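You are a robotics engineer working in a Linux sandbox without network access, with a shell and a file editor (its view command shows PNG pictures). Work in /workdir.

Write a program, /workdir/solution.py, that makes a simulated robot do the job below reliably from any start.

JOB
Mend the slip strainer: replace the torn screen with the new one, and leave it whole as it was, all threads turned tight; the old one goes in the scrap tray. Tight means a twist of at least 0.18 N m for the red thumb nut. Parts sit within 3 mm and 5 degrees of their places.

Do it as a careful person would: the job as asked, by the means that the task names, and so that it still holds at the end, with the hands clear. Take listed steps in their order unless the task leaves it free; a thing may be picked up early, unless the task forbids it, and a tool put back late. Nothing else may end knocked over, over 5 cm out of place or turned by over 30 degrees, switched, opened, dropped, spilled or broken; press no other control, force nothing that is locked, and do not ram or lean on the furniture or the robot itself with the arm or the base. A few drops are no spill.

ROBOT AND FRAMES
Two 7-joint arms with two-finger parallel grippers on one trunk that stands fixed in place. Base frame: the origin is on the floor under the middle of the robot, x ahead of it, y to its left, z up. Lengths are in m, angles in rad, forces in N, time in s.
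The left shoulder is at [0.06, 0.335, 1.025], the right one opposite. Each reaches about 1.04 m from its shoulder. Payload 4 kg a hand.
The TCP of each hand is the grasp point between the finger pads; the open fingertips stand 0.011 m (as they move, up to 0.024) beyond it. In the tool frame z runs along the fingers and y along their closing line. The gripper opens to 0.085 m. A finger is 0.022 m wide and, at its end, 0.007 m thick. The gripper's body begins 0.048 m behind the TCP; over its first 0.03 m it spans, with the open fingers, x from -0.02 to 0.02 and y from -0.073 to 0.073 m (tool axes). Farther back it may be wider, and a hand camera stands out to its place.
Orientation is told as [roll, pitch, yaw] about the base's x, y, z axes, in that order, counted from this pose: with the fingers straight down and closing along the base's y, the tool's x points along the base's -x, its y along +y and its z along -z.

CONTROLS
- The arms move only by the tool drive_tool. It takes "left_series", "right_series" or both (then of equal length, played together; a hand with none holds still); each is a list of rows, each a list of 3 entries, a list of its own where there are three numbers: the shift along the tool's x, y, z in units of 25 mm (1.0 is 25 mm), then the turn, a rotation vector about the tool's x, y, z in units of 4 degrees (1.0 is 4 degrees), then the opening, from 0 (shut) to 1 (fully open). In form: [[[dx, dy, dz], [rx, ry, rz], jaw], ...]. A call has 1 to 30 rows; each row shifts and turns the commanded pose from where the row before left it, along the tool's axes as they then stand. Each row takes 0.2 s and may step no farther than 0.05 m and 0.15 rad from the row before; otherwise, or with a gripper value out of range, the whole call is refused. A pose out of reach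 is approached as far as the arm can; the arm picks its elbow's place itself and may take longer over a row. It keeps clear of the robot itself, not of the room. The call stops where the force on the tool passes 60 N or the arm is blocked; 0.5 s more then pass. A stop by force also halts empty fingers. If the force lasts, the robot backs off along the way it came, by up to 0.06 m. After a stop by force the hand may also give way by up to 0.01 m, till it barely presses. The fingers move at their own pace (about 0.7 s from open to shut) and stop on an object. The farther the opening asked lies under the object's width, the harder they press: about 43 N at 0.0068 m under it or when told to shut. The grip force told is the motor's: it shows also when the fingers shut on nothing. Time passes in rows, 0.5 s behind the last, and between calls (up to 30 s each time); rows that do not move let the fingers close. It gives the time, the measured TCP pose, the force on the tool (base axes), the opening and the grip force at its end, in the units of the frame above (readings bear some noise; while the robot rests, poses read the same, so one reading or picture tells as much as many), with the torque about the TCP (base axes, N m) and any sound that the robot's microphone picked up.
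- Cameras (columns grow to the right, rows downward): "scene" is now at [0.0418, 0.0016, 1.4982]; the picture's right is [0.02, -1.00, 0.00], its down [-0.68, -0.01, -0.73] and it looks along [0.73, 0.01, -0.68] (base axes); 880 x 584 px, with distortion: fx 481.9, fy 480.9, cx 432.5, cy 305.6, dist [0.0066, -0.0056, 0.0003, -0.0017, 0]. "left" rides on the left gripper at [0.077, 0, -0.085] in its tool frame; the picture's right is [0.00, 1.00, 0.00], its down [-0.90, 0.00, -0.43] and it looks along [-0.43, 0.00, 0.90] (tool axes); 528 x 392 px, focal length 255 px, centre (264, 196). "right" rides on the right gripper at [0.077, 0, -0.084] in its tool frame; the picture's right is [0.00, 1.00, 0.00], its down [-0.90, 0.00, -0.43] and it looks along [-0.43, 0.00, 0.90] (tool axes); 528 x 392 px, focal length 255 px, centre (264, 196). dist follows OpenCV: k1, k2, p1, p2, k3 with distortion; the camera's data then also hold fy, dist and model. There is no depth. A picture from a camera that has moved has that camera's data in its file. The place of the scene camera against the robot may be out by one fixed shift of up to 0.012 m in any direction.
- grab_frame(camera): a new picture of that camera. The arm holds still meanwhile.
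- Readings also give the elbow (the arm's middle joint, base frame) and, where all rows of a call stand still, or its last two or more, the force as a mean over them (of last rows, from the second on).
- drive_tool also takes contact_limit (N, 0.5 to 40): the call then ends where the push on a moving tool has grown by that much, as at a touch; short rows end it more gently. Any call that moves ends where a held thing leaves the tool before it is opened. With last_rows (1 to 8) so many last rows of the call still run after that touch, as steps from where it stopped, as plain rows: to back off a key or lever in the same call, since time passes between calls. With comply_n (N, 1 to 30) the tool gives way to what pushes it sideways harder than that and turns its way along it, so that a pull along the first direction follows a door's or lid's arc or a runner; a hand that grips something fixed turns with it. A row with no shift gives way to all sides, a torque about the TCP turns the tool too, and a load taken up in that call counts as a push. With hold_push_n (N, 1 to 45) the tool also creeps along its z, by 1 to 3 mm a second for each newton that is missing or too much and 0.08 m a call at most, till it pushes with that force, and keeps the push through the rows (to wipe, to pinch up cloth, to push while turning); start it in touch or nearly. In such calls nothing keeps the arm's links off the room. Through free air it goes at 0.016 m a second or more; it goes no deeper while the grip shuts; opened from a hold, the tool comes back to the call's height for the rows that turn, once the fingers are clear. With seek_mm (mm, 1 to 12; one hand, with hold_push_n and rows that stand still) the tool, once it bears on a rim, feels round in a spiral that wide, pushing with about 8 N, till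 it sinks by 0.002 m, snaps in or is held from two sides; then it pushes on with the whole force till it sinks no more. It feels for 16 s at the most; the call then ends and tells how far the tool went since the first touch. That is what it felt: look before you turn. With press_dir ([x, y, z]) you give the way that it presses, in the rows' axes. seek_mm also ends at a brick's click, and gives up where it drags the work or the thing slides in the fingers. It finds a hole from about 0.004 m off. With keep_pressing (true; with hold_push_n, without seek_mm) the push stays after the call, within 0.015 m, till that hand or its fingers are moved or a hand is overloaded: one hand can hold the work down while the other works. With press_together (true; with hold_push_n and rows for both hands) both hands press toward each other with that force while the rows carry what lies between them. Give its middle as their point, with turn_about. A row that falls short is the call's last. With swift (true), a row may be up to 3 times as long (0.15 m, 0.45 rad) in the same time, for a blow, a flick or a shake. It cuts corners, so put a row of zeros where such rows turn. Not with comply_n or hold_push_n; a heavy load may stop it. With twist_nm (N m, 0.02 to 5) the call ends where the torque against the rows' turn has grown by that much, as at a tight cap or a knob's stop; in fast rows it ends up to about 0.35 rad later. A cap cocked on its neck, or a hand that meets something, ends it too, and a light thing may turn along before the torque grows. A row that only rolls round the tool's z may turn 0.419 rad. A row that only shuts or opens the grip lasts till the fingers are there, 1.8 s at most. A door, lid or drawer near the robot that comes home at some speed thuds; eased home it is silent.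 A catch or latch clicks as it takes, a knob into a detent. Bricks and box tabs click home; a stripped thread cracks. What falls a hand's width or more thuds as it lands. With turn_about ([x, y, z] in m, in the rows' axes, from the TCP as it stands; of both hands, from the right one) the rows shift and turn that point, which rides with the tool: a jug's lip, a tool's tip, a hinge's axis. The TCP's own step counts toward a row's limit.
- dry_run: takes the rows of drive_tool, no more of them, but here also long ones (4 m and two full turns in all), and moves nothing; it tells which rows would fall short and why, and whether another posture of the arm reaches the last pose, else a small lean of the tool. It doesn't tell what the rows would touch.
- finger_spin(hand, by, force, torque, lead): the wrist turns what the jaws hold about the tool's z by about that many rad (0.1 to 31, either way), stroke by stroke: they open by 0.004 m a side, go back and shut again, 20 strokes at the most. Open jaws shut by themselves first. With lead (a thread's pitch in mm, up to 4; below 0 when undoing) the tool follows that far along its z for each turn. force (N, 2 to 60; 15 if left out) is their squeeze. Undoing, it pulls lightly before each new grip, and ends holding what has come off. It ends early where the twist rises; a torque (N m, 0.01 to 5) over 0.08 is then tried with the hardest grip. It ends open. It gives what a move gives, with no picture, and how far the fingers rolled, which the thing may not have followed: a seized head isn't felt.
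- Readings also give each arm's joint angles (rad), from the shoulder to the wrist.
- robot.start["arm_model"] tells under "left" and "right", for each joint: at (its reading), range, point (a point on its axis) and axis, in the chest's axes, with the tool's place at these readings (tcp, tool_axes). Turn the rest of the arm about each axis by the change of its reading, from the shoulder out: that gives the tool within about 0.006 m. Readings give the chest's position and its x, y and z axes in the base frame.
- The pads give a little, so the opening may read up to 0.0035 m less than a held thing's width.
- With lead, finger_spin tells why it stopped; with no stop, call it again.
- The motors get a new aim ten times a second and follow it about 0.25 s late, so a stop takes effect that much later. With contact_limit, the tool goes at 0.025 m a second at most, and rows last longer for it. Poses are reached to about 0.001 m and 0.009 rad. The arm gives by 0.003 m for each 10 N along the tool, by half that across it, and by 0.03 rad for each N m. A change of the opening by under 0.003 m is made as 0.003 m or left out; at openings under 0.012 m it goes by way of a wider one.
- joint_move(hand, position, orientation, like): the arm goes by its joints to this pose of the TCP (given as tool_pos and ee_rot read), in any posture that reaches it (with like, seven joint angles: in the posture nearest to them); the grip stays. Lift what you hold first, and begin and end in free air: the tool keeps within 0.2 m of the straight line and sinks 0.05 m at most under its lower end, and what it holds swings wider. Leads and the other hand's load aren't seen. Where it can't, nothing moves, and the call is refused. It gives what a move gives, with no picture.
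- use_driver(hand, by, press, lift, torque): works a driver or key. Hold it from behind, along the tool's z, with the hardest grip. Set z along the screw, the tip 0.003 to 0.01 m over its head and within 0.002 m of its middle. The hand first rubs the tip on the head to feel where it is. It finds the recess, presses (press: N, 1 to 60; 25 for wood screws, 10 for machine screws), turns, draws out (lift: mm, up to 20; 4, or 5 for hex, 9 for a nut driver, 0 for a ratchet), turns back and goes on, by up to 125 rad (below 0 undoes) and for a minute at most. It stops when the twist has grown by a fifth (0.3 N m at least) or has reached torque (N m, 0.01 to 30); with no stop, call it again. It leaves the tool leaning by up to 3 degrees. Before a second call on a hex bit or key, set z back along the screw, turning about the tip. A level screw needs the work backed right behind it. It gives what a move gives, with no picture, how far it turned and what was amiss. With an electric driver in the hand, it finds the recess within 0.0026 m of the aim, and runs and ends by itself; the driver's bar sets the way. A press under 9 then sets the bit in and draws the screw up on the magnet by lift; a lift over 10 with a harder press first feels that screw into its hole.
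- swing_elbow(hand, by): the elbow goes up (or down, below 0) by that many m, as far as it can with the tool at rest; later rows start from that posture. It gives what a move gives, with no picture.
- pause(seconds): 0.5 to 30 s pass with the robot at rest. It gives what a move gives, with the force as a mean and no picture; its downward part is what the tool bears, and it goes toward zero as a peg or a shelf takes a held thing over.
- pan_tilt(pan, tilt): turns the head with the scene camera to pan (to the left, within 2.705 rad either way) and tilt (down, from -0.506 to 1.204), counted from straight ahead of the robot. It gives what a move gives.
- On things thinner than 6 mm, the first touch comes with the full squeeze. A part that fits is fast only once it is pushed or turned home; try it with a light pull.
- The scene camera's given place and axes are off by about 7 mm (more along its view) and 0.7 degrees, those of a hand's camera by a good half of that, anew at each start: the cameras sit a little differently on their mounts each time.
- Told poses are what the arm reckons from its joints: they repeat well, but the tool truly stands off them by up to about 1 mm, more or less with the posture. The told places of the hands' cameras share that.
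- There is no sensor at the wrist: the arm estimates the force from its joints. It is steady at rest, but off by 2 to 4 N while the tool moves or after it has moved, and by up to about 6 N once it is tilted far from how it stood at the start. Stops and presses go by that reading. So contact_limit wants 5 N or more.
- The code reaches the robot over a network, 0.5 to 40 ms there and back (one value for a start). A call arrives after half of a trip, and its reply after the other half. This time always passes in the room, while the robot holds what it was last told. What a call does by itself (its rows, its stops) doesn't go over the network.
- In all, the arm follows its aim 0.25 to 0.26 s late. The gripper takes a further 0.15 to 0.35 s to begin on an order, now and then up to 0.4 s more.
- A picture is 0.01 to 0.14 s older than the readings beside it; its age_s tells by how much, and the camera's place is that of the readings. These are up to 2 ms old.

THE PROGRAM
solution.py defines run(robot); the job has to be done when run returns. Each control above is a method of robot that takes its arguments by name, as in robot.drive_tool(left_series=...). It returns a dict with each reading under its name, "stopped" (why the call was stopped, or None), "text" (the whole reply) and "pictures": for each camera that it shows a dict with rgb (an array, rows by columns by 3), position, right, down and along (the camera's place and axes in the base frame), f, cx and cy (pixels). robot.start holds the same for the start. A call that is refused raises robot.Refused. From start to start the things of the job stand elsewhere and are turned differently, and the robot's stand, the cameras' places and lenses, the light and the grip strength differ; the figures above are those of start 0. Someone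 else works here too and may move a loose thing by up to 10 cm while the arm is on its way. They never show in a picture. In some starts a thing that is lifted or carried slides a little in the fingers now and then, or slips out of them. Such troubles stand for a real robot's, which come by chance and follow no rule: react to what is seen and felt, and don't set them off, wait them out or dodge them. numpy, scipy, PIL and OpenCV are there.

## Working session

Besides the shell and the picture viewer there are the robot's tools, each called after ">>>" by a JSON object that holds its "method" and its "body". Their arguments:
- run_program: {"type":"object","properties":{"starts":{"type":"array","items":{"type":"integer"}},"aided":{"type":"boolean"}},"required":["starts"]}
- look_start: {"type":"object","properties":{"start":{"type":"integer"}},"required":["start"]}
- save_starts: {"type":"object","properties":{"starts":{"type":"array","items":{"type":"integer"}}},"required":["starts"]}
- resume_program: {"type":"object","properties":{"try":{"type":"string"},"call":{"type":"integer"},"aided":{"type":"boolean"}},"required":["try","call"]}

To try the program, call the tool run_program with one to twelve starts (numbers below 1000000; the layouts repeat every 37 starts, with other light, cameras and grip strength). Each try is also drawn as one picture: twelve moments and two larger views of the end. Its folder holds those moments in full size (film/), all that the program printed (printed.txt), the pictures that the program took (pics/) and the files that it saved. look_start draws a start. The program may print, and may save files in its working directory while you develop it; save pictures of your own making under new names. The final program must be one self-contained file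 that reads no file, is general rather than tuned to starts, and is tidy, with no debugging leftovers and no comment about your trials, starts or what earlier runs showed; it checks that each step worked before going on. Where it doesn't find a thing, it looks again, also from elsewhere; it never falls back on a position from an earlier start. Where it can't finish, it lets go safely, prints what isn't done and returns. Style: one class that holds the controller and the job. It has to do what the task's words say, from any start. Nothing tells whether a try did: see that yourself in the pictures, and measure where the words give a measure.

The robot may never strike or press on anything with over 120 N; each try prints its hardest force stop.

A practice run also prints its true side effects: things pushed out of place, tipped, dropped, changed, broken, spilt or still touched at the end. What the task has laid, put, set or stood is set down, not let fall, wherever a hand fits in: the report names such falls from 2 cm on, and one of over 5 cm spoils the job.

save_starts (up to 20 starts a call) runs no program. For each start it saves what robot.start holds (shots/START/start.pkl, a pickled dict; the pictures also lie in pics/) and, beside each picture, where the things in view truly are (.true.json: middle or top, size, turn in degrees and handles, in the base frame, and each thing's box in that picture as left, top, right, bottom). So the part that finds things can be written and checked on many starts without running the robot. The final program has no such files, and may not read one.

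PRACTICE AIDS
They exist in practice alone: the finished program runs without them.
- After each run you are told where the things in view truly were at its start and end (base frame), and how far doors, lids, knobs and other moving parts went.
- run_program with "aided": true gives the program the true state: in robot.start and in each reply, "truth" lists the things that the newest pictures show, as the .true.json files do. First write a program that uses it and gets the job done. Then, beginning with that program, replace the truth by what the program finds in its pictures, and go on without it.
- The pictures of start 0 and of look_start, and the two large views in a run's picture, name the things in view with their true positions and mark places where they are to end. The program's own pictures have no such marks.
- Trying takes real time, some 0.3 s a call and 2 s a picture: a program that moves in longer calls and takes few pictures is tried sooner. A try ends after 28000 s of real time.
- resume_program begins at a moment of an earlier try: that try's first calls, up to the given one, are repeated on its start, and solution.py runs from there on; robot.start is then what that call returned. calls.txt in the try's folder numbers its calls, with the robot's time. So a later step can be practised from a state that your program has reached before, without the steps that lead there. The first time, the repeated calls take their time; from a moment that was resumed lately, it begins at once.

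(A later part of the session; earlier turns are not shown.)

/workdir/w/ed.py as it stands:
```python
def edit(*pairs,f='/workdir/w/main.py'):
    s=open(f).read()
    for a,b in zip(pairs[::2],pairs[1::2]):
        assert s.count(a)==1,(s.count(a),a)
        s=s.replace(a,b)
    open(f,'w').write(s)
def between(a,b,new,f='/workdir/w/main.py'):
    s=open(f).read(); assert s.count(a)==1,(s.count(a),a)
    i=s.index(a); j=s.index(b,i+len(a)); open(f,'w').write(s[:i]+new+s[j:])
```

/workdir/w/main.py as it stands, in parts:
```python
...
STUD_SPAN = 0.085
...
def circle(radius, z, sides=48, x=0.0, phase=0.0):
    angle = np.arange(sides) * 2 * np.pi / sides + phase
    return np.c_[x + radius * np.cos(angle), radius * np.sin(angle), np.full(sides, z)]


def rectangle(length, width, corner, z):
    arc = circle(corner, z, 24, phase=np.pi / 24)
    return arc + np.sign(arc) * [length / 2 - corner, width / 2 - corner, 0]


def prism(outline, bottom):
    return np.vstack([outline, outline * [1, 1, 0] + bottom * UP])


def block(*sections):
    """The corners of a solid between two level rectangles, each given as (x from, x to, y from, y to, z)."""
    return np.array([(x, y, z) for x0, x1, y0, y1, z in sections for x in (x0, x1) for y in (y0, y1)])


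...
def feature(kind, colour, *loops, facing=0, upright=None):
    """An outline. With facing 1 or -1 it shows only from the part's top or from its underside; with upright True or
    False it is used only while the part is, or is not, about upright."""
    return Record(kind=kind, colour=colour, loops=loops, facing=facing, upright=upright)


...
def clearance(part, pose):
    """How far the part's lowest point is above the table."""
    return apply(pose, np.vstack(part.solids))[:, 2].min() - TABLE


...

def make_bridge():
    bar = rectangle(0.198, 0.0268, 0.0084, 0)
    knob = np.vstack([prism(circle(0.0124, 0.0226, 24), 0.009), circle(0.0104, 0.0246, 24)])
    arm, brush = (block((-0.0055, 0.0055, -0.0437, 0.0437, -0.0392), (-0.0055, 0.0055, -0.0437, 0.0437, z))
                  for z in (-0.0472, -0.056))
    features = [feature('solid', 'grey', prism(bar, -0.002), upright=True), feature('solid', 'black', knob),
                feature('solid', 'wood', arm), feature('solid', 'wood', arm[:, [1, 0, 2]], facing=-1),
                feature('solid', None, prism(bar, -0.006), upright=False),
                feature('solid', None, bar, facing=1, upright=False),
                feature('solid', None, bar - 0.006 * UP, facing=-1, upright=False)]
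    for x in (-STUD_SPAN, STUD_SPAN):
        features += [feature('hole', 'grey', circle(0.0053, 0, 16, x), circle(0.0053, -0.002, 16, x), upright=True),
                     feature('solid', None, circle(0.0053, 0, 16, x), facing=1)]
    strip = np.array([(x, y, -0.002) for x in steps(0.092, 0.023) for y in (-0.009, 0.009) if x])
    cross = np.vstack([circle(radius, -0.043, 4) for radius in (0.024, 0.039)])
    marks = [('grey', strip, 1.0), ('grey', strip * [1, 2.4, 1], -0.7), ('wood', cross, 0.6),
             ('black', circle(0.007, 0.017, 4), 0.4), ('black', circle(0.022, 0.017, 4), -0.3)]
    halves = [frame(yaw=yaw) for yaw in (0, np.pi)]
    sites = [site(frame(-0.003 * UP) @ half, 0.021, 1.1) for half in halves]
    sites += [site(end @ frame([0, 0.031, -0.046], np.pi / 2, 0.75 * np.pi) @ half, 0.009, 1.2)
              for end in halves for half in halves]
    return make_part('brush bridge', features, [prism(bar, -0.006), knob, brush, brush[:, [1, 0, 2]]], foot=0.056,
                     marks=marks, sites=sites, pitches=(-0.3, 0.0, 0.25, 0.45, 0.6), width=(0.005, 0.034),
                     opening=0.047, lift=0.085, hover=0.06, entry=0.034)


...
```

```bash
cd /workdir; sed -n 860,1200p w/main.py
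```

```text
                self.move(at_height(goal, self.tool()[2, 3]), exact=True)
                self.lower(goal)
                if around:
                    return
        raise InterruptedError(f'the {nut.name} does not stay where it was seen')

    def sight_on_stud(self, nut):
        """Measures where the stand is and how high the nut stands on its stud."""
        view = self.look()
        self.track_stand([view])
        seat = self.stand.pose @ nut.seat
        found = best_fit([view], [guess(nut, seat @ frame(z * UP, yaw), [0.0007, 0.0007, 0.004, 0, 0, 0.3])
                                  for z in (0.001, 0.006) for yaw in steps(np.pi / 12, np.pi / 12)], (6, 4, 3, 2))
        if not found:
            raise InterruptedError(f'the {nut.name} is not on its stud')
        nut.pose = found.pose

    def spin(self, sense, force, torque):
        """One run of strokes on a nut; returns why it stopped and how far the fingers rolled."""
        reply = self.call('finger_spin', hand=self.hand, by=31 * sense, force=force, torque=torque,
                          lead=THREAD_PITCH_MM * sense)
        self.opening[self.hand] = self.width()
        rolled = reply['text'].partition('fingers rolled:')[2].split()
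        return reply['stopped'] or '', abs(float(rolled[0])) if rolled else 0.0

    # Picking and placing

    def has_arrived(self, part, destination):
        if destination == 'table':
            return abs(part.pose[2, 3] - TABLE - part.foot) < 0.003 and lean(part.pose) < 0.1
        if destination == 'tray':
            return np.abs(apply(np.linalg.inv(self.tray.pose), part.pose[:3, 3])).max() < 0.035
        seat = self.seat(part)
        askew = abs(wrap(2 * (heading(part.pose) - heading(seat)))) / 2 if part is self.bridge else 0
        slack = 0.1 if part in self.nuts else 0.04
        return distance(part.pose, seat) < 0.003 and lean(part.pose) < slack and askew < 0.04

    def pick(self, part, destination):
        """Grasps a part so that it can go on to its destination, else to the table. Returns which of the two."""
        for _ in range(5):
            plan = self.plan(part, destination) or self.plan(part, 'table') or self.plan_righting(part)
            if not plan:
                raise InterruptedError(f'no hand can take the {part.name} where it lies')
            self.use(plan.hand)
            if self.close_in(part, plan.grasp):
                self.grip(0.0)
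                self.take_over(part, np.linalg.inv(self.tool()) @ part.pose)
                return plan.destination
        raise InterruptedError(f'the {part.name} does not stay where it was seen')

    def grips(self, part):
        return part.width[0] < self.width() < part.width[1]

    def take_over(self, part, hold):
        """Makes the part the hand's load, provided that the fingers have shut on it."""
        if not self.grips(part):
            self.release(part)
            raise InterruptedError(f'the fingers missed the {part.name}')
        if part in self.mounted:
            self.mounted.remove(part)
        self.load, self.hold, self.tried = part, hold, []

    def release(self, part):
        self.load = None
        self.grip(part.opening)
        self.move(backed(self.tool(), part.hover), pace=0.01)

    def close_in(self, part, grasp):
        """Comes down to the grasp in stages, looking at each. False if the part turns out to lie elsewhere."""
        planned = part.pose
        self.tried.append(planned @ grasp)
        self.travel(backed(planned @ grasp, part.hover + 0.06), part.opening)
        for height in (part.hover, 0.0, None):
            before = part.pose
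            if not self.track(part, self.look()):
                raise InterruptedError(f'the {part.name} is not where it was')
            if distance(part.pose, planned) > 0.02 or turn(part.pose, planned) > 0.45:
                return False
            if height is None:
                return distance(part.pose, before) < 0.004
            self.lower(backed(part.pose @ grasp, part.hover))
            if not height:
                self.lower(part.pose @ grasp)

    def place(self, part, destination):
        """Carries the held part to its destination, or to the table if it can't go there as it is held,
        sets it down by touch and looks where it has ended up. Returns where it went."""
        self.move(shifted(self.tool(), min(part.entry + 0.005, part.lift) * UP), pace=0.006)
        self.watch_load()
        for attempt in range(6):
            goal = self.choose_goal(part, destination) if attempt < 3 else None
            if goal is None:
                destination, goal = 'table', self.choose_goal(part, 'table')
            if goal is None:
                self.hand_over(part)
            elif self.set_down(part, destination, goal):
                break
        else:
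            raise RuntimeError(f'the {part.name} cannot be set down')
        self.release(part)
        view = self.look()
        if destination == 'seat':
            self.track_stand([view])
        if not self.track(part, view):
            raise InterruptedError(f'the {part.name} is not where it was set down')
        return destination

    def hand_over(self, part):
        """Rights a part that is held the wrong way up: the other hand takes it by its top, above the table."""
        giver, side = self.hand, SIDES[self.hand]
        taker = next(hand for hand in SIDES if hand != giver)
        self.travel(hand_pose(MEETING, middle_yaw(giver, MEETING)))
        self.watch_load()
        first = np.linalg.inv(self.hold)
        grasp = second_grasp(part, first)[1]
        slant = np.arccos(np.clip(first[:3, 2] @ grasp[:3, 2], -1, 1)) / 2
        if slant < 0.65:
            return
        inward = [[0, k * np.sin(slant), -np.cos(slant)] for k in (-side, side)]
        shown = frame(MEETING)
        shown[:3, :3] = Rotation.align_vectors(inward + [UP], [first[:3, 2], grasp[:3, 2], first[:3, 0]],
                                               [1, 1, 0.05])[0].as_matrix()
        self.swing(shown @ first)
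        self.watch_load()
        self.hand, self.load, keeper = taker, None, giver
        try:
            self.grip(part.opening)
            self.swing(backed(part.pose @ grasp, 0.12, part.pose[:3, 2]))
            for gap in (part.hover, 0.0):
                self.lower(backed(part.pose @ grasp, gap, part.pose[:3, 2]))
            self.grip(0.0)
            if self.grips(part):
                self.hand, self.hold, keeper = giver, np.linalg.inv(self.tool()) @ part.pose, taker
        finally:
            try:
                self.grip(part.opening)
                self.move(self.tool() @ frame(-0.1 * UP), pace=0.01)
                self.swing(waiting_pose(self.hand))
            finally:
                self.hand, self.load = keeper, part
            self.swing(hand_pose(MEETING, middle_yaw(keeper, MEETING)))
        self.watch_load()

    def set_down(self, part, destination, goal):
        """Lowers the held part onto the goal. False, with the part lifted again, if it doesn't get there."""
        base = {'seat': self.stand, 'tray': self.tray, 'table': Record(pose=np.eye(4))}[destination]
        relative = np.linalg.inv(base.pose) @ goal
        entry = part.entry if destination == 'seat' else 0.012

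        def aim(height):
            return shifted(base.pose @ relative, height * UP) @ np.linalg.inv(self.hold)

        self.carry(aim(max(entry, 0.025)))
        views = []
        for _ in range(4):
            before = aim(entry)
            views.append(self.watch_load())
            if destination == 'seat':
                self.track_stand(views)
            elif destination == 'tray':
                self.track(self.tray, views[-1])
            if distance(before, aim(entry)) > 0.02 or turn(before, aim(entry)) > 0.15:
                return False
            if distance(self.tool(), aim(entry)) < (0.001 if destination == 'seat' else 0.004):
                break
            self.move(at_height(aim(entry), max(self.tool()[2, 3], aim(entry)[2, 3])), pace=0.01)
            self.lower(aim(entry), strict=False)
        self.move(aim(entry), exact=True)
        self.move(aim(-0.008), pace=0.0015, contact_limit=6)
        self.watch_load()
        for felt_for in (False, True):
            if (self.tool() @ self.hold)[2, 3] < goal[2, 3] + (0.0028 if destination == 'seat' else 0.01):
                return True
            if destination == 'seat' and not felt_for:
                self.drive([self.row()] * 3, hold_push_n=8, seek_mm=3, press_dir=(-self.tool()[2, :3]).tolist())
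                self.watch_load()
        self.move(shifted(self.tool(), entry * UP), pace=0.006)
        self.watch_load()
        return False

    # Planning

    def seat(self, part):
        """Where the part is let go on the stand; a nut then still has its thread to run down."""
        return shifted(self.stand.pose @ part.seat, NUT_LEAD_IN * UP * (part in self.nuts))

    def goals(self, part, destination):
        """The poses in which the part may be set down, each with a cost."""
        if destination == 'table':
            return self.free_spots(part)
        if part is self.bridge:
            return [(0.0, self.seat(part)), (6.0, self.seat(part) @ frame(yaw=np.pi))]
        middle = self.seat(part) if destination == 'seat' else shifted(self.tray.pose, (TRAY_FLOOR + part.foot) * UP)
        return [(0.0, middle @ frame(yaw=angle)) for angle in np.arange(24) * np.pi / 12]

    def free_spots(self, part):
        """Bare places on the table with room around them, a short clear way from the part and from its seat,
        well inside the table's edge and out of the later steps' way."""
        taken = [(other, other.pose) for other in self.parts if other is not part]
        if part in self.nuts and self.torn in self.mounted and (later := self.plan(self.bridge, 'table')):
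            taken.append((self.bridge, later.goal))
        free = self.bare_table().astype(np.uint8)
        inside = cv2.distanceTransform(footprint(CELLS[free > 0]), cv2.DIST_L2, 5) * CELL
        for other, pose in taken:
            free[widened(footprint(apply(pose, np.vstack(other.solids))), 0.005) > 0] = 0
        room = cv2.distanceTransform(free, cv2.DIST_L2, 5) * CELL
        places = CELLS[::2, ::2][room[::2, ::2] > 0.015]
        home, size = self.seat(part)[:3, 3], np.abs(body_points(part)[:, :2]).max()
        hands = [self.nearer_hand(home)] if part in self.nuts else SIDES
        reach = np.min([np.linalg.norm(places - shoulder(hand)[:2], axis=1) for hand in hands], axis=0)
        base = 30 * np.maximum(reach - 0.66, 0) + 300 * np.maximum(0.13 + size / 4 - inside[cell_of(places)], 0) ** 2
        pitfalls = widened(self.strangers(), 0.02 + size / 2) | footprint(apply(self.stand.pose, circle(0.06, 0)))
        if part in self.nuts:
            pitfalls |= footprint(apply(self.tray.pose, self.tray.solids[0]))
        for end in (home[:2], part.pose[:2, 3]):
            way = end + np.linspace(0, 1, 12)[:, None, None] * (places - end)
            base += 8 * np.linalg.norm(places - end, axis=1) + 4 * pitfalls[cell_of(way)].mean(axis=0)
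        if part is not self.new and self.new not in self.mounted:
            base += 30 * np.maximum(0.15 - np.linalg.norm(places - self.new.pose[:2, 3], axis=1), 0)
        spots = []
        for yaw in np.arange(24) * np.pi / 12:
            edge = apply(frame(yaw=yaw), body_points(part))[:, :2]
            gap = room[cell_of(places[:, None] + edge)].min(axis=1)
            cost = base + 80 * np.maximum(0.05 - gap, 0) + 1500 * np.maximum(0.018 - gap, 0)
            for _ in range(min(20, len(places))):
                best = np.argmin(cost)
                spots.append((cost[best], frame([*places[best], TABLE + part.foot], yaw)))
                cost[np.linalg.norm(places - places[best], axis=1) < 0.04] = np.inf
        return sorted(spots, key=lambda spot: spot[0])

    def ways_to_take(self, part):
        """The cost, hand and grasp of each way to take the part as it lies, cheapest first.
        Those that were tried in vain cost more."""
        terrain, points = self.terrain(part), gripper_points(part.opening)
        ways = []
        for cost, grasp in grasps(part, part.pose[2, :3]):
            tool = part.pose @ grasp
            cost += sum(4 for earlier in self.tried if distance(tool, earlier) < 0.01 and turn(tool, earlier) < 0.2)
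            ways += [(cost + self.strain(hand, tool, part.lift, terrain, points) + 0.5 * (hand != self.hand), hand, grasp)
                     for hand in SIDES]
        return sorted((way for way in ways if way[0] < HOPELESS), key=lambda way: way[0])

    def plan(self, part, destination):
        """The cheapest hand, grasp and goal for taking the part from where it lies to the destination, or None."""
        goals, terrain, points = self.goals(part, destination), self.terrain(part), gripper_points(part.opening)
        best, least = None, HOPELESS
        for cost, hand, grasp in self.ways_to_take(part):
            for extra, goal in goals if lean(grasp @ FINGERS_DOWN) < STEEPEST_HAND else ():
                if cost + extra < least:
                    total = cost + extra + self.strain(hand, goal @ grasp, part.lift, terrain, points)
                    if total < least:
                        best, least = Record(hand=hand, grasp=grasp, goal=goal, destination=destination), total
        return best

    def plan_righting(self, part):
        """The cheapest hand and grasp for a fallen part, or None. One that is far from upright needs both hands."""
        ways = [(cost + (second_grasp(part, grasp)[0] if lean(grasp @ FINGERS_DOWN) > EASY_TILT + SELF_RIGHTING else 3),
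                 Record(hand=hand, grasp=grasp, destination='table')) for cost, hand, grasp in self.ways_to_take(part)[:12]]
        return min(ways, key=lambda way: way[0], default=(0, None))[1]

    def nearer_hand(self, place, loyalty=0.0):
        """The hand whose shoulder is nearer to the place; the working hand keeps the job if within loyalty."""
        return min(SIDES, key=lambda hand: np.linalg.norm(place - shoulder(hand)) - loyalty * (hand == self.hand))

    def choose_goal(self, part, destination):
        """The best pose in which to set the part down as it is held now, or None.
        On the table it may lean as far as it still falls upright."""
        terrain, points, grasp = self.terrain(part), gripper_points(part.opening), np.linalg.inv(self.hold)
        goals, excess = self.goals(part, destination), lean(grasp @ FINGERS_DOWN) - EASY_TILT
        if destination == 'table' and 0 < excess < SELF_RIGHTING + 0.05:
            axis = np.cross(UP, grasp[:3, 2])
            leaning = nudged(np.eye(4), np.r_[0, 0, 0, axis * excess / np.linalg.norm(axis)])
            goals = [(extra, shifted(goal @ leaning, -clearance(part, goal @ leaning) * UP)) for extra, goal in goals]
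        cost, goal = min(((extra + self.strain(self.hand, goal @ grasp, part.lift, terrain, points)
                           + 1.2 * turn(goal, part.pose), goal) for extra, goal in goals),
                         key=lambda choice: choice[0], default=(HOPELESS, None))
        return goal if cost < HOPELESS else None

    @staticmethod
    def strain(hand, tool, lift, terrain, points):
        """What speaks against a hand pose: reach, wrist travel, lean and nearness to other things."""
        if not is_workable(hand, tool, lift) or (placed := apply(tool, points))[:, 2].min() < TABLE - 0.003:
            return HOPELESS
        stretch = max(np.linalg.norm(wrist_offset(hand, pose)) for pose in (tool, shifted(tool, lift * UP)))
        wind, tilt = wrist_wind(hand, tool), lean(tool @ FINGERS_DOWN)
        close, near = (np.clip(layer[cell_of(placed)] - placed[:, 2], 0, 0.03) for layer in terrain)
        return (100 * max(stretch - EASY_REACH, 0) + 0.3 * wind ** 2 + 3 * tilt ** 2 + 2 * tilt
                + min(1000 * close.max(), 8) + 18 * close.sum() / (close.sum() + 0.7) + 60 * near.max())

    # The map of the table

    def chart(self, view):
        """Enters what a view shows of bare table, and how high things can be where it shows none."""
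        table = cv2.medianBlur(view.maps['table'], 5) * view.clear
        table = cv2.erode(table, np.ones((3, 3), np.uint8))
        for height in np.arange(0, TALLEST_STRANGER, 0.01):
            free = sample(table, project(view, np.dstack([CELLS, np.full(CELLS.shape[:2], TABLE + height)]))) > 0.5
            self.ceiling[free] = np.minimum(self.ceiling[free], height)

    def bare_table(self):
        """The one connected area that was seen to be table."""
        bare = (self.ceiling == 0).astype(np.uint8)
        for operation in (cv2.MORPH_CLOSE, cv2.MORPH_OPEN):
            bare = cv2.morphologyEx(bare, operation, np.ones((3, 3), np.uint8))
        patches = cv2.connectedComponents(bare, connectivity=4)[1]
        return patches == 1 + np.argmax(np.bincount(patches.ravel(), minlength=2)[1:])

    def strangers(self):
        """Where things stand on the table that are no part of the job."""
        bare = self.bare_table()
        strange = cv2.erode(footprint(CELLS[bare]), np.ones((5, 5), np.uint8)) & (self.ceiling > 0) & ~bare
        return cv2.morphologyEx(strange, cv2.MORPH_OPEN, np.ones((2, 2), np.uint8))

    def terrain(self, without):
        """The height of everything but one part over each cell, with a narrow and with a wide margin."""
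        if not self.bare_table().any():
            return [np.full(self.ceiling.shape, TABLE + 0.16)] * 2
        heights = TABLE + self.strangers() * np.maximum(self.ceiling, LOWEST_STRANGER)
        for part in self.parts:
            if part is not without and part.pose is not None:
                for corners in (apply(part.pose, solid) for solid in part.solids):
                    heights = np.maximum(heights, footprint(corners) * np.float32(corners[:, 2].max()))
        return widened(heights, 0.005), widened(heights, 0.02)

    # Seeing

    def look(self, camera=None):
        camera = camera or self.hand
        picture = self.call('grab_frame', camera=camera)['pictures'][camera]
        fingers = [apply(self.tool(), solid) for solid in finger_solids(self.width())] if camera in SIDES else ()
        return masked(make_view(picture, self.mounts[camera]), fingers)

    def calibrate(self, hand, strainer):
        """Views the strainer from several sides and solves for its pose and the hand camera's mount together."""
        self.use(hand)
        views = []
        for wind, height, pitch in ((1.5, 0.22, 0.0), (-0.3, 0.25, 0.35), (-1.2, 0.21, 0.0), (-2.4, 0.22, -0.25)):
            place = self.stand.pose[:3, 3] + height * UP
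            self.move(within_reach(hand, hand_pose(place, middle_yaw(hand, place) + SIDES[hand] * wind, pitch), 0.715),
                      unwind=True)
            views.append(self.look())
```

```bash
cd /workdir; sed -n 1200,1520p w/main.py
```

```text
            views.append(self.look())
        sightings = [found for view in views if (found := self.search([view], strainer, self.stand.pose, (0.14, 0.14)))]
        if not sightings:
            raise RuntimeError(f'the {hand} hand does not see the strainer')
        whole = guess(strainer, max(sightings, key=lambda found: found.merit).pose, [0.02, 0.02, 0, 0, 0, 0.1])
        self.mounts[hand] = fit(views, [whole], (16, 12, 8, 6, 4), MOUNT_SIGMA[hand])
        pieces = [guess(part, whole.pose @ (np.eye(4) if part is self.stand else part.seat), [0.002, 0.002, 0, 0, 0, 0.02])
                  for part in (self.stand, self.torn, self.bridge)]
        self.mounts[hand] = self.mounts[hand] @ fit(views, pieces, (5, 4, 3, 2, 2), MOUNT_SIGMA[hand])
        if not (pieces[0].good and pieces[1].good):
            raise RuntimeError(f'the views of the {hand} hand do not agree')
        self.move_stand(pieces[0].pose)
        return views

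    def align(self, overview):
        """Corrects the scene camera so that it sees the strainer where the hands saw it."""
        strainer = assembly(self.stand, self.mounted)
        found = self.search([overview], strainer, self.stand.pose, (0.06, 0.06))
        if found:
            before = overview.pose
            overview.pose = shifted(before, (self.stand.pose - found.pose)[:3, 3])
            fit([overview], [guess(strainer, self.stand.pose, [0] * 6)], (3, 2, 2), MOUNT_SIGMA['scene'])
            self.mounts['scene'] = np.linalg.inv(before) @ overview.pose

    def search(self, views, part, around, extent):
        """The best fit of the part, resting like that pose within the extent around it, or None."""
        views = self.without_lookalikes(views, part)
        step = np.clip(4 * distance(views[-1].pose, around) / views[-1].focal[0], 0.003, 0.007)
        shifts = np.stack(np.meshgrid(steps(extent[0], step), steps(extent[1], step), [0.0]), -1).reshape(-1, 3)
        yaws = steps(part.symmetry / 2, np.pi / 12 if part in self.nuts else np.pi / 36)[:-1] if part.symmetry else [0]
        poses = [pose for view in views for pose in scan(view, part, [around @ frame(yaw=k) for k in yaws], shifts, step)]
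        return best_fit(views, [guess(part, pose, [0.01, 0.01, 0, 0, 0, 0.15]) for pose in poses], (10, 6, 4, 3, 2, 2))

    def standing(self, part, place, yaw=0.0):
        """The part's pose when it stands upright at that place: on the table, in the tray or on the stand's plate."""
        def over(base, *half_sizes):
            return (np.abs(apply(np.linalg.inv(base.pose), [*place, TABLE])[:2]) < half_sizes).all()

        if part in self.nuts and over(self.stand, 0.104, 0.064):
            return frame([*place, TABLE + PLATE_TOP + part.foot], yaw)
        in_tray = part is not self.tray and over(self.tray, 0.08, 0.08)
        return frame([*place, TABLE + TRAY_FLOOR * in_tray + part.foot], yaw)

    def without_lookalikes(self, views, part):
        """The views in which to seek a part: for a nut, the other red things are blanked out."""
        others = [other for other in self.nuts + [self.tray] if part in self.nuts and other is not part]
        return [masked(view, [apply(other.pose, np.vstack(other.solids)) for other in others]) for view in views]

    def move_stand(self, pose):
        """Takes over a new pose of the stand for it and for what is mounted on it."""
        for part in self.mounted:
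            part.pose = pose @ (part.seat if part.pose is None else np.linalg.inv(self.stand.pose) @ part.pose)
        self.stand.pose = pose

    def track_stand(self, views):
        """Refines the stand's pose, and seeks it further off if these views speak against it."""
        found = guess(self.stand, self.stand.pose, [0.002, 0.002, 0, 0, 0, 0.01])
        fit(views, [found], (6, 4, 3, 2, 2))
        if found.agreement < 0.85:
            other = self.search(views[-1:], self.stand, self.stand.pose, (0.13, 0.13))
            if other and other.merit > 1.3 * found.merit:
                found = other
        if found.good:
            self.move_stand(twin_nearest(found.pose, self.stand.pose, np.pi))
        return found.good

    def track(self, part, view):
        """Finds the part in a view, at or near where it was. Returns whether it is there."""
        if part is self.stand or part in self.mounted:
            seen = self.track_stand([view])
            if part is self.stand:
                return seen
        level = self.standing(part, part.pose[:2, 3], heading(part.pose))
        if distance(part.pose, level) < 0.004 and lean(part.pose) < 0.1:
            rivals = [best_fit([view], [guess(part, level, [0.005, 0.005, 0, 0, 0, 0.1])], (8, 5, 3, 2, 2)),
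                      self.search([view], part, level, (0.13, 0.13))]
        else:
            poses = [part.pose]
            if part.seat is not None and distance(part.pose, self.seat(part)) < 0.05:
                poses.append(twin_nearest(self.seat(part), part.pose, 0.0 if part in self.nuts else part.symmetry))
            sigma = [0.003, 0.003, 0.003, 0.03, 0.03, 0.1]
            rivals = [best_fit([view], [guess(part, pose, sigma) for pose in poses], (8, 5, 3, 2, 2))]
        found = likeliest(rivals)
        if found:
            self.note(part, twin_nearest(found.pose, part.pose, part.symmetry))
        return found is not None

    def note(self, part, pose):
        """Takes over a part's measured pose. What was measured near the table, with nothing else about, lies on it."""
        gap = clearance(part, pose)
        alone = self.terrain(part)[0][cell_of(apply(pose, body_points(part)))].max() < TABLE + 0.001
        part.pose = shifted(pose, -gap * UP * (gap < (0.01 if alone else 0.003)))
        if part in self.mounted and distance(part.pose, self.seat(part)) > 0.02:
            self.mounted.remove(part)
            part.tight = False

    def view_of(self, place, gap, wind=0.0, pitch=0.35):
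        """The nearer hand's view of a place from that gap, the hand turned by wind from its outward pose."""
        self.use(self.nearer_hand(place, 0.08))
        aimed = hand_pose(place, azimuth(self.hand, place) + np.pi + wind, pitch)
        self.travel(within_reach(self.hand, aimed @ frame([0.33 * gap - 0.077, 0, 0.085 - 0.94 * gap]), 0.715),
                    FULL_OPENING)
        return self.look()

    def look_at(self, part):
        """Tracks a part in a hand's view from above. Returns whether it is there."""
        return self.track(part, self.view_of(part.pose[:3, 3], 0.25))

    def examine(self, part, place, gap, extent):
        """Views a place from three sides and fits the part within the extent around it, whichever way up it lies.
        Returns whether it is there."""
        views = [self.view_of(place, gap, *slant) for slant in ((1.4, -0.1), (-1.4, -0.1), (0.0, 0.35))]
        self.track_stand(views)
        found = self.recognise(views, part, place, extent)
        if found:
            self.note(part, found.pose)
        return found is not None

    def recognise(self, views, part, place, extent):
        """The best fit of a part that stands or lies within the extent around the place, or None."""
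        def fitted(poses):
            guesses = [guess(part, pose, [0.005] * 3 + [0.15] * 3) for pose in poses]
            best_fit(views, guesses, (8, 6, 4, 3, 2, 2))
            return sorted(guesses, key=lambda item: -item.merit)

        views = self.without_lookalikes(views, part)
        known = [part.pose] if part.pose is not None and np.linalg.norm(part.pose[:3, 3] - place) < 0.01 else []
        fallen = fitted(known + tumble(views, part, place, extent)) if part.marks else []
        if part in self.nuts:
            turns = [frame(yaw=np.pi / 8)] + [frame(0.0054 * UP, yaw, roll=np.pi) for yaw in (0, np.pi / 8)]
            fallen += fitted([item.pose @ other for item in fallen[:3] for other in turns])
        rivals = [(item.merit, item) for item in fallen if item.good and clearance(part, item.pose) > -0.006]
        for roll in (0, np.pi) if part in self.nuts else (0,):
            if level := self.search(views, part, self.standing(part, place[:2]) @ frame(roll=roll), (extent, extent)):
                rivals.append((1.15 * level.merit, level))
        return max((rival for rival in rivals if rival[1].shares.max() > 1.85 * part.least[0]
                    and not (part in self.nuts and brass_on_top(views, rival[1]))),
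                   key=lambda rival: rival[0], default=(0, None))[1]

    def find(self, part):
        """Looks for a part around where it was last, then all over the table, and then at it from close by."""
        places = [(x, y) for y in (0.05, -0.2, 0.3, -0.42, 0.52) for x in (0.6, 0.8)]
        if part.pose is not None:
            places = [part.pose[:2, 3]] + sorted(places, key=lambda place: np.linalg.norm(place - part.pose[:2, 3]))
        for place in places:
            if self.examine(part, np.array([*place, TABLE + 0.04]), 0.34, 0.17):
                if self.examine(part, part.pose[:3, 3], 0.18 + np.abs(body_points(part)).max(), 0.03):
                    return
        raise RuntimeError(f'the {part.name} is nowhere to be seen')

    def watch_load(self):
        """Measures how the held part lies in the fingers now, and returns the view."""
        part, tool = self.load, self.tool()
        view = self.look()
        sigma = [0.005, 0.001, 0.005, 0.03, 0.15, 0.3 if part in self.nuts else 0.05]
        expected = tool @ self.hold
        pads = tool @ frame([0, 0, 0.012])
        swings = [pads @ frame(pitch=angle) @ np.linalg.inv(pads) @ expected for angle in steps(0.8, 0.08)]
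        slides = np.stack(np.meshgrid(steps(0.015, 0.003), [0.0], steps(0.015, 0.003)), -1).reshape(-1, 3)
        poses = [expected] + scan(view, part, swings, slides @ tool[:3, :3].T, 0.002)
        found = likeliest(best_fit([view], [guess(part, pose, sigma, tool[:3, :3]) for pose in rivals], spans)
                          for rivals, spans in (([expected], (3, 2, 2)), (poses, (14, 10, 7, 5, 3, 2, 2))))
        if found:
            self.hold = np.linalg.inv(tool) @ twin_nearest(found.pose, expected, part.symmetry)
        part.pose = tool @ self.hold
        return view

    # Moving

    def call(self, control, **arguments):
        reply = getattr(self.robot, control)(**arguments)
        self.state.update(reply)
        return reply

    def tool(self):
        roll, pitch, yaw = self.state[f'{self.hand}_ee_rot']
        return frame(self.state[f'{self.hand}_tool_pos'], yaw, pitch, roll) @ FINGERS_DOWN

    def width(self):
        return max(self.state[f'{self.hand}_grip_width'], 0.0)

    def winding(self):
        return self.state[f'{self.hand}_joint angles'][6]

    def row(self, step=np.eye(4)):
        """A row for drive_tool that makes this step in the tool's frame, at the opening last asked for."""
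        return [(step[:3, 3] / 0.025).tolist(), (Rotation.from_matrix(step[:3, :3]).as_rotvec(degrees=True) / 4).tolist(),
                min(self.opening[self.hand] / FULL_OPENING, 1.0)]

    def use(self, hand):
        """Makes this the working hand; the other one waits out of the way."""
        if self.hand not in (None, hand):
            self.park()
        self.hand = hand

    def park(self):
        self.travel(waiting_pose(self.hand))

    def unwind_shoulder(self):
        """Changes from a posture with the shoulder turned round backward, in which it would soon reach its end."""
        joints, place, angles = (list(self.state[f'{self.hand}_{key}']) for key in ('joint angles', 'tool_pos', 'ee_rot'))
        if joints[1] < 0:
            with suppress(self.robot.Refused):
                self.call('joint_move', hand=self.hand, position=place, orientation=angles,
                          like=[0, 0.3, 0, 1.5, 0, 1.5, joints[6]])

    def drive(self, rows, **options):
        """Plays the rows and returns why they stopped early, if they did. Notices the loss of a held part."""
        stop = None
        for first in range(0, len(rows), 30):
            stop = self.call('drive_tool', **{f'{self.hand}_series': rows[first:first + 30]}, **options)['stopped']
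            if self.load and self.width() < self.load.width[0]:
                part, self.load = self.load, None
                part.pose = self.tool() @ self.hold
                raise InterruptedError(f'the {part.name} slipped out of the fingers')
            if stop:
                break
        return stop

    def grip(self, opening):
        self.opening[self.hand] = opening
        self.drive([self.row()] * 5)

    def path(self, start, goal, pace, unwind):
        """Poses from the start straight to the goal. With unwind, the wrist goes round the way its range allows."""
        hand = self.hand
        first = hand_angles(start, middle_yaw(hand, start[:3, 3]) - SIDES[hand] * self.winding())
        last = hand_angles(goal, middle_yaw(hand, goal[:3, 3]) if unwind else first[0])
        count = int(np.ceil(max(distance(start, goal) / pace, np.linalg.norm(last - first) / min(5 * pace, 0.13), 1)))
        poses = [start]
        for k in np.arange(1, count + 1) / count:
            pose = within_reach(hand, hand_pose(start[:3, 3] + (goal - start)[:3, 3] * k, *(first + (last - first) * k)))
            shares = np.linspace(1, 0, int(distance(poses[-1], pose) / 0.04) + 2)[1:]
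            poses += [shifted(pose, share * (poses[-1] - pose)[:3, 3]) for share in shares]
        return poses

    def move(self, goal, pace=0.025, unwind=False, exact=False, **options):
        """Moves straight to the goal, by pace a row. With options it returns the stop; else it makes sure to arrive."""
        goal = within_reach(self.hand, goal)
        for attempt in range(4):
            poses = self.path(self.tool(), goal, pace, unwind and not attempt)
            rows = [self.row(np.linalg.inv(before) @ after) for before, after in pairwise(poses)]
            if options:
                return self.drive(rows, **options)
            stop = self.drive(rows + [self.row()] * 2)
            if stop and 'left the tool' not in stop:
                raise InterruptedError(f'the {self.hand} hand was stopped on its way')
            miss, twist = distance(self.tool(), goal), turn(self.tool(), goal)
            if (miss < 0.0007 and twist < 0.006) or (miss < 0.004 and twist < 0.03 and (attempt or not exact)):
                return None
        raise InterruptedError(f'the {self.hand} hand does not reach its goal')

    def lower(self, goal, strict=True):
        """Goes down to the goal gently. At a touch it stops and, if strict, backs off and gives the attempt up."""
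        start = self.tool()
        if distance(start, goal) > 0.002 and self.move(goal, pace=0.005, contact_limit=8):
            if distance(self.tool(), goal) > 0.003:
                if not strict:
                    return
                self.move(start, pace=0.01)
                raise InterruptedError(f'the {self.hand} hand met something on its way down')
        self.move(goal, exact=True)

    def wind_to(self, angle):
        """Rolls the hand about its own axis until the last joint stands at that angle."""
        roll = SIDES[self.hand] * (angle - self.winding())
        count = int(abs(roll) / 0.15) + 1
        self.drive([self.row(frame(yaw=roll / count))] * count + [self.row()] * 2)

    def swing(self, goal):
        """Goes to a pose in free air that is tilted very differently; the last joint is centred while the hand tilts."""
        self.wind_to(0.0)
        tilted = within_reach(self.hand, goal @ frame(yaw=heading(np.linalg.inv(goal) @ self.tool())), EASY_REACH)
        self.move(tilted)
        self.wind_to(wrap(self.winding() + SIDES[self.hand] * heading(np.linalg.inv(tilted) @ goal)))

    def carry(self, goal):
        """Takes the load to the goal. A nut is turned at the lower end of the way, where it would not fall far."""
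        low, high = sorted((self.tool(), goal), key=lambda pose: pose[2, 3])
        turning = shifted(high, (low - high)[:3, 3])
        if self.load in self.nuts and turn(low, high) > 0.6 and is_workable(self.hand, turning, 0.1):
            self.travel(turning)
        self.travel(goal)

    def travel(self, goal, opening=None):
        """Goes to the goal, or as near above it as is safe, in level legs that clear everything. A load is kept low."""
        heights, gripper = self.terrain(self.load)[1], gripper_points(max(opening or 0, self.width()))

        def safe_height(pose):
            placed = apply(pose, np.vstack([gripper, apply(self.hold, body_points(self.load))]) if self.load else gripper)
            return pose[2, 3] + (heights[cell_of(placed)] - placed[:, 2]).max() + 0.015

        def climb(pose, level):
            if self.load and level < self.tool()[2, 3] - 0.01:
                self.watch_load()
            level = max(level, safe_height(pose))
            if abs(level - self.tool()[2, 3]) > 0.003:
                self.move(at_height(pose, level), pace=0.015)

        way = self.path(self.tool(), goal, 0.02, True)
        needs = np.array([safe_height(pose) for pose in way])
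        needs[[0, -1]] = np.maximum(needs[[0, -1]], [way[0][2, 3], goal[2, 3]])
        crest, cuts = np.flatnonzero(needs > needs.max() - 0.06), [0, len(way) - 1]
        if self.load:
            for k, end in ((max(crest[0] - 1, 0), way[0]), (min(crest[-1] + 1, cuts[1]), goal)):
                cuts += [k] if np.linalg.norm((way[k] - end)[:2, 3]) > 0.05 else []
        for first, last in pairwise(sorted(cuts)):
            climb(self.tool(), needs[first:last + 1].max())
            self.opening[self.hand] = opening or self.opening[self.hand]
            self.move(at_height(way[last], self.tool()[2, 3]), unwind=True)
        climb(goal, goal[2, 3])


def run(robot):
    StrainerRepair(robot).run()
```

```bash
cd /workdir; cat w/t24.py; cat w/build.sh; cat w/exp4.py; cat w/drops.py; cat w/hook.py; cat w/brief.sh; cat w/ed.py
```

```text
from t14 import *
C=pickle.load(open('w/bridge_cases.pkl','rb')); ims=[]; only=[int(a) for a in sys.argv[1:]]
for n,(d,k,es) in enumerate(C):
    if only and n not in only: continue
    e=es[-1]; x=e['examine']; j=job(e); part=j.bridge; views=[view(a) for a in es]
    g=j.recognise(views,part,x['place'],x['extent'])
    if g:
        err,tilt=truth_of(es,part,g.pose)
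        print(n,d,k,x['extent'],'seen %.2f agr %.2f lean %.0f | err %s tilt %s clear %.1f|'%(g.seen,g.agreement,np.degrees(lean(g.pose)),err and round(err,1),tilt,1000*clearance(part,g.pose)),per_feature(views,g)[:60])
    else: print(n,d,k,x['extent'],'none')
    if only: ims+=[draw(v,[(part,g.pose)] if g else [],1) for v in views]
if ims: mont(ims,'w/a.png',3)
#!/bin/bash
cd /workdir
if [ "$1" = final ]; then cp w/main.py solution.py; else cat w/main.py w/hook.py > solution.py; [ -n "$1" ] && cat "$1" >> solution.py; fi
python3 -c "import solution" && rm -f log.txt && echo built


def toss(j, part, spot, height, tilt):
    """dev: pick the part, hold it tilted over the spot and let it fall"""
    j.pick(part, 'table')
    j.move(shifted(j.tool(), 0.03 * UP), pace=0.01)
    place = np.array([*spot, TABLE + 0.3])
    wind = -SIDES[j.hand] * 1.3
    goal = hand_pose(place, azimuth(j.hand, place) + np.pi + wind, tilt[0], tilt[1])
    j.travel(goal)
    low = apply(j.tool() @ j.hold, body_points(part))[:, 2].min()
    j.travel(shifted(j.tool(), (TABLE + height - low) * UP))
    part.pose = j.tool() @ j.hold
    _log('TOSS', part.name, _p(part.pose))
    j.load = None
    j.grip(0.07)


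def tidy(j, part):
    for _ in range(5):
        try:
            if j.load is None:
                j.find(part)
                if j.has_arrived(part, 'table'):
                    return
            j.advance(part, 'table')
            if j.has_arrived(part, 'table'):
                return
        except InterruptedError as e:
            print('again', e)
    raise RuntimeError('not tidied')


def open_spot(j, part):
    free = j.bare_table().astype(np.uint8)
    for o in j.parts:
        if o is not part:
            free[footprint(apply(o.pose, np.vstack(o.solids))) > 0] = 0
    room = cv2.distanceTransform(free, cv2.DIST_L2, 5) * CELL
    inside = cv2.distanceTransform(footprint(CELLS[j.bare_table()]), cv2.DIST_L2, 5) * CELL
    ok = np.min([np.linalg.norm(CELLS - shoulder(h)[:2], axis=2) for h in [j.nearer_hand(part.pose[:3, 3])]], axis=0) < 0.62
    score = (room + 0.3 * np.minimum(inside, 0.2)) * ok
    return CELLS.reshape(-1, 2)[score.argmax()]


def experiment(j):
    j.survey()
    j.advance(j.nuts[0], 'table')
    nut = j.nuts[0]
    for k in range(5):
        try:
            toss(j, nut, open_spot(j, nut), _S.rng.uniform(0.04, 0.06), (_S.rng.uniform(0.7, 1.0), 0))
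        except InterruptedError as e:
            print('toss', e)
        tidy(j, nut)
    j.withdraw()


def experiment(j):
    j.survey()
    for p in j.nuts + [j.bridge]:
        j.advance(p, 'table')
    for k in range(4):
        try:
            toss(j, j.bridge, open_spot(j, j.bridge), _S.rng.uniform(0.03, 0.08), (_S.rng.uniform(0.4, 0.9), _S.rng.uniform(-0.5, 0.5)))
        except InterruptedError as e:
            print('toss', e)
        tidy(j, j.bridge)
    j.withdraw()
DROPS = {'nut': 0.35, 'bridge': 0.5, 'screen': 0.7}


# ---------------------------------------------------------------- development logging
import pickle, time, traceback
_LOG = open('log.txt', 'w'); _PICS = []
np.set_printoptions(suppress=True, precision=4, linewidth=200)
_S = Record(n=0, depth=0, truth=None, job=None, cpu=0.0)


def _log(*a):
    print('  ' * _S.depth + ' '.join(str(x) for x in a), file=_LOG, flush=True)


def _p(pose):
    if pose is None:
        return 'None'
    return '[%.4f %.4f %.4f y%.0f l%.1f]' % (*pose[:3, 3], np.degrees(heading(pose)), np.degrees(lean(pose)))


def _err(part):
    if not _S.truth or part.pose is None:
        return ''
    name = {'first thumb nut': 'red thumb', 'second thumb nut': 'red thumb', 'scrap tray': 'mend scrap'}.get(part.name, part.name)
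    off = {'brush bridge': -0.015, 'strainer stand': 0.071, 'scrap tray': 0.004}.get(part.name, 0)
    mine = apply(part.pose, [0, 0, off])
    ts = [t for t in _S.truth if t['name'].startswith(name)]
    if not ts:
        return 'err ?'
    t = min(ts, key=lambda t: np.linalg.norm(np.array(t.get('centre', t.get('top'))) - mine))
    s = part.symmetry or 1e-9
    return 'ERR %s yaw %.1f tilt %s' % (np.round((mine - t.get('centre', t.get('top'))) * 1000, 1).tolist(),
                                        np.degrees((heading(part.pose) - np.radians(t['yaw']) + s / 2) % s - s / 2), t.get('tilt'))


def _call(self, control, **kw):
    _S.n += 1
    if control == 'drive_tool' and self.load and _S.fuse is not None and 'contact_limit' not in kw:
        rows = kw[self.hand + '_series']
        if _S.fuse < len(rows):
            k = _S.fuse
            jaw = (self.width() + 0.012) / FULL_OPENING
            rows = [[r[0], r[1], jaw if i >= k else r[2]] for i, r in enumerate(rows[:min(k + 5, 22)])]
            rows += [[[0, 0, 0], [0, 0, 0], jaw]] * 3 + [self.row()] * 5
            kw[self.hand + '_series'] = rows
            _S.fuse = None
            _log('DROP', self.load.name)
        else:
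            _S.fuse -= len(rows)
    try:
        r = getattr(self.robot, control)(**kw)
    except Exception as e:
        _log('#%d' % _S.n, control, 'REFUSED', e)
        raise
    self.state.update(r)
    if control == 'grab_frame':
        cam = kw['camera']
        t = r.get('truth')
        _S.truth = t['things'] if isinstance(t, dict) else t
        pic = dict(r['pictures'][cam])
        pic['rgb'] = cv2.imencode('.jpg', pic['rgb'], [1, 93])[1]
        _PICS.append(dict(n=_S.n, cam=cam, pic=pic, truth=_S.truth, hand=self.hand, mount=self.mounts[cam].copy(), hold=self.hold,
                          load=self.load and self.load.name, poses={p.name: p.pose for p in self.parts}, after={},
                          state={k: v for k, v in self.state.items() if k.startswith(('left_', 'right_', 'time'))}))
        _log('#%d look %s (pic %d)' % (_S.n, cam, len(_PICS) - 1))
    else:
        h = self.hand
        rows = kw.get(h + '_series', ())
        opts = {k: v for k, v in kw.items() if not k.endswith('series') and k not in ('hand', 'press_dir')}
        extra = [l for l in r['text'].split('\n') if l.startswith(('heard', 'fingers rolled', 'strokes', 'note', 'went', 'row', 'fell'))]
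        _log('#%d %s %s%s %s t %.0f' % (_S.n, control[:6], h[0], len(rows) or '', opts or '', r['time_s']), np.array(r[h + '_tool_pos']),
             np.round(r[h + '_ee_rot'], 2), 'F', np.round(r[h + '_ft_force'], 0), 'w %.4f' % r[h + '_grip_width'],
             'j7 %.2f' % r[h + '_joint angles'][6], r['stopped'] or '', '; '.join(extra))
    return r


StrainerRepair.call = _call


def _wrap(name, after=None, quiet=False):
    inner = getattr(StrainerRepair, name)

    def outer(self, *a, **k):
        if not quiet:
            _log('>', name, *[x.name if hasattr(x, 'name') else x for x in a if isinstance(x, str) or hasattr(x, 'name')])
            _S.depth += 1
        t = time.process_time()
        try:
            r = inner(self, *a, **k)
        except BaseException as e:
            _log('!!', name, type(e).__name__, e)
            raise
        finally:
            _S.depth -= not quiet
        if after:
            _log('=', name, after(self, r, *a), '(%.1fs)' % (time.process_time() - t))
            if _PICS:
                _PICS[-1]['after'] = {p.name: p.pose for p in self.parts}
        return r
    setattr(StrainerRepair, name, outer)


for _n in ('advance', 'pick', 'place', 'find', 'inspect', 'withdraw', 'park', 'look_at', 'hand_over'):
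    if hasattr(StrainerRepair, _n):
        _wrap(_n)
_wrap('survey', lambda s, r: ' | '.join('%s %s %s' % (p.name, _p(p.pose), _err(p)) for p in (s.stand, s.new, s.tray)))
_wrap('close_in', lambda s, r, *a: r)
_wrap('set_down', lambda s, r, *a: r)
_wrap('tighten', lambda s, r, *a: r)
_wrap('run_down', lambda s, r, *a: r)
_wrap('straddle', lambda s, r, p, *a: '%s %s %s' % (r, _p(p.pose), _err(p)))
_wrap('calibrate', lambda s, r, h, *a: '%s %s mount %s' % (_p(s.stand.pose), _err(s.stand), s.mounts[h][:3, 3]))
_wrap('track', lambda s, r, p, *a: '%s %s %s %s' % (p.name, r, _p(p.pose), _err(p)), True)
_wrap('track_stand', lambda s, r, *a: '%s %s %s' % (r, _p(s.stand.pose), _err(s.stand)), True)
_wrap('watch_load', lambda s, r, *a: '%s %s hold %s' % (_p(s.load.pose), _err(s.load), s.hold[:3, 3]), True)
_wrap('plan', lambda s, r, p, d: '%s %s %s' % (p.name, d, r and '%s lean %.2f %s' % (r.hand, lean(r.grasp @ FINGERS_DOWN), _p(r.goal))), True)
_wrap('choose_goal', lambda s, r, p, d, *a: '%s %s' % (d, _p(r)), True)
_wrap('plan_righting', lambda s, r, p: r and '%s lean %.2f' % (r.hand, lean(r.grasp @ FINGERS_DOWN)), True)
_wrap('examine', lambda s, r, p, *a: '%s %s %s %s' % (p.name, r, _p(p.pose), _err(p)))
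_inner_rec = StrainerRepair.recognise


def _rec(self, views, part, place, extent):
    _PICS[-1]['examine'] = dict(part=part.name, place=place, extent=extent, count=len(views))
    return _inner_rec(self, views, part, place, extent)


StrainerRepair.recognise = _rec
DROPS = None
_S.fuse, _S.rng, _S.armed = None, None, False
_inner_place, _DROPPED = StrainerRepair.place, set()


def _place(self, part, destination):
    key = part.name, self.new in self.mounted
    if DROPS and key not in _DROPPED and _S.rng.random() < DROPS.get(part.name.split()[-1], 0):
        _S.fuse = int(_S.rng.integers(6, 40))
    _DROPPED.add(key)
    try:
        return _inner_place(self, part, destination)
    finally:
        _S.fuse = None


StrainerRepair.place = _place
_best_fit = best_fit


def best_fit(views, guesses, spans):
    r = _best_fit(views, guesses, spans)
    if guesses:
        b = max(guesses, key=lambda g: g.merit)
        _log('. fit', b.part.name, 'n%d seen %.2f agr %.2f' % (len(guesses), b.seen, b.agreement), '' if r else 'NONE')
    return r


def run(robot):
    job = StrainerRepair(robot)
    _S.rng = np.random.default_rng(int(robot.start['pictures']['scene']['rgb'].sum()) % 100000)
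    try:
        (globals().get('experiment') or StrainerRepair.run)(job)
    except BaseException:
        _log(traceback.format_exc())
        print(traceback.format_exc()[-100:])
    finally:
        pickle.dump(_PICS, open('log.pkl', 'wb'))
        pickle.dump(dict(ceiling=job.ceiling), open('map.pkl', 'wb'))
        print('calls', _S.n, 'time %.0f' % job.state['time_s'], 'cpu %.0f' % time.process_time())
#!/bin/bash
grep -n "TOSS\|DROP\|= examine\|!! [a-z_]* [IR][a-z]*Error\|= plan_righting\|> hand_over\|= set_down\|REFUSED\|^> advance" runs/$1/log.txt | awk '/!!/{if(b)next; b=1; print; next} {b=0} /examine.*False/{f++; if(f>1) next} !/examine.*False/{f=0} {print}' | sed 's/  */ /g; s/thumb nut/nut/; s/InterruptedError//; s/([0-9.]*s)//' | cut -c1-${2:-140}
def edit(*pairs,f='/workdir/w/main.py'):
    s=open(f).read()
    for a,b in zip(pairs[::2],pairs[1::2]):
        assert s.count(a)==1,(s.count(a),a)
        s=s.replace(a,b)
    open(f,'w').write(s)
def between(a,b,new,f='/workdir/w/main.py'):
    s=open(f).read(); assert s.count(a)==1,(s.count(a),a)
    i=s.index(a); j=s.index(b,i+len(a)); open(f,'w').write(s[:i]+new+s[j:])
```

```bash
cd /workdir/w; python3 - <<'EOF'
from ed import *
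between("def make_bridge():","    strip = np.array(","""def make_bridge():
    bar, slab = rectangle(0.198, 0.0268, 0.0084, 0), prism(rectangle(0.198, 0.026, 0.0084, 0), -0.01)
    knob = np.vstack([prism(circle(0.0124, 0.0226, 24), 0.009), circle(0.0104, 0.0246, 24)])
    arm, brush = (block(*[(-0.0055, 0.0055, -0.0437, 0.0437, z) for z in (-0.038, low)]) for low in (-0.045, -0.056))
    features = [feature('solid', 'grey', prism(bar, -0.002), upright=True), feature('solid', 'black', knob),
                feature('solid', 'wood', arm), feature('solid', 'wood', arm[:, [1, 0, 2]], facing=-1),
                feature('solid', None, slab, upright=False),
                feature('solid', None, slab[:len(bar)], facing=1, upright=False),
                feature('solid', None, slab[len(bar):], facing=-1, upright=False)]
    for x in (-STUD_SPAN, STUD_SPAN):
        features += [feature('hole', 'grey', circle(0.0053, 0, 16, x), circle(0.0053, -0.002, 16, x), upright=True),
                     feature('solid', None, circle(0.0053, 0, 16, x), facing=1)]
""")
edit("features, [prism(bar, -0.006), knob, brush","features, [slab, knob, brush")
edit("rivals = [(item.merit, item) for item in fallen if item.good and clearance(part, item.pose) > -0.006]",
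"""overhang = 0.015 if part is self.bridge else 0.006
        rivals = [(item.merit, item) for item in fallen if item.good and clearance(part, item.pose) > -overhang]""")
EOF
cd /workdir; cat w/t14.py | head -60; PYTHONPATH=w timeout 550 python3 w/t24.py
```

```text
import glob,time
from rv import *
def cases(pat):
    for d in sorted(glob.glob('runs/'+pat)):
        L=load(d[5:])
        for k,e in enumerate(L):
            if 'examine' in e: yield d[5:],k,L,e
def per_feature(views,g):
    out=[]
    for line in g.part.features:
        f=t=0
        for v in views:
            p,n=outline(v,g.pose,line)
            if len(p):
                o,w=find_edges(v,project(v,apply(g.pose,p)),n,line.colour,2); f+=(w*(abs(o)<1.3)).sum(); t+=len(p)
        out.append('%.2f'%(f/t) if t else '-')
    return ' '.join(out)
def truth_of(es,part,pose):
    name={'first thumb nut':'red thumb','second thumb nut':'red thumb'}.get(part.name,part.name)
    off={'brush bridge':-0.015}.get(part.name,0); mine=apply(pose,[0,0,off])
    ts=[t for e in es for t in e['truth'] or [] if t['name'].startswith(name)]
    if not ts: return None,None
    t=min(ts,key=lambda t:np.linalg.norm(np.array(t['centre'])-mine)); return np.linalg.norm(np.array(t['centre'])-mine)*1000,t['tilt']
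if __name__=='__main__':
  ims=[]; only=[int(a) for a in sys.argv[2:]]
  for n,(d,k,L,e) in enumerate(cases(sys.argv[1])):
    if only and n not in only: continue
    x=e['examine']; j=job(e); part=next(p for p in j.parts if p.name==x['part']); es=L[k-x['count']+1:k+1]; views=[view(a) for a in es]
    g=j.recognise(views,part,x['place'],x['extent'])
    if g:
        err,tilt=truth_of(es,part,g.pose)
        print(n,d,k,part.name[:6],x['extent'],'seen %.2f agr %.2f lean %.0f | err %s tilt %s |'%(g.seen,g.agreement,np.degrees(lean(g.pose)),err and round(err,1),tilt),per_feature(views,g)[:30])
    else: print(n,d,k,part.name[:6],x['extent'],'none')
    if only: ims+=[draw(v,[(part,g.pose)] if g else [],1) for v in views]
  if ims: mont(ims,'w/a.png',3)Traceback (most recent call last):
  File "/workdir/w/t24.py", line 1, in <module>
    from t14 import *
  File "/workdir/w/t14.py", line 2, in <module>
    from rv import *
  File "/workdir/w/rv.py", line 1, in <module>
    import sys,pickle,cv2,numpy as np
ModuleNotFoundError: No module named 'cv2'
```

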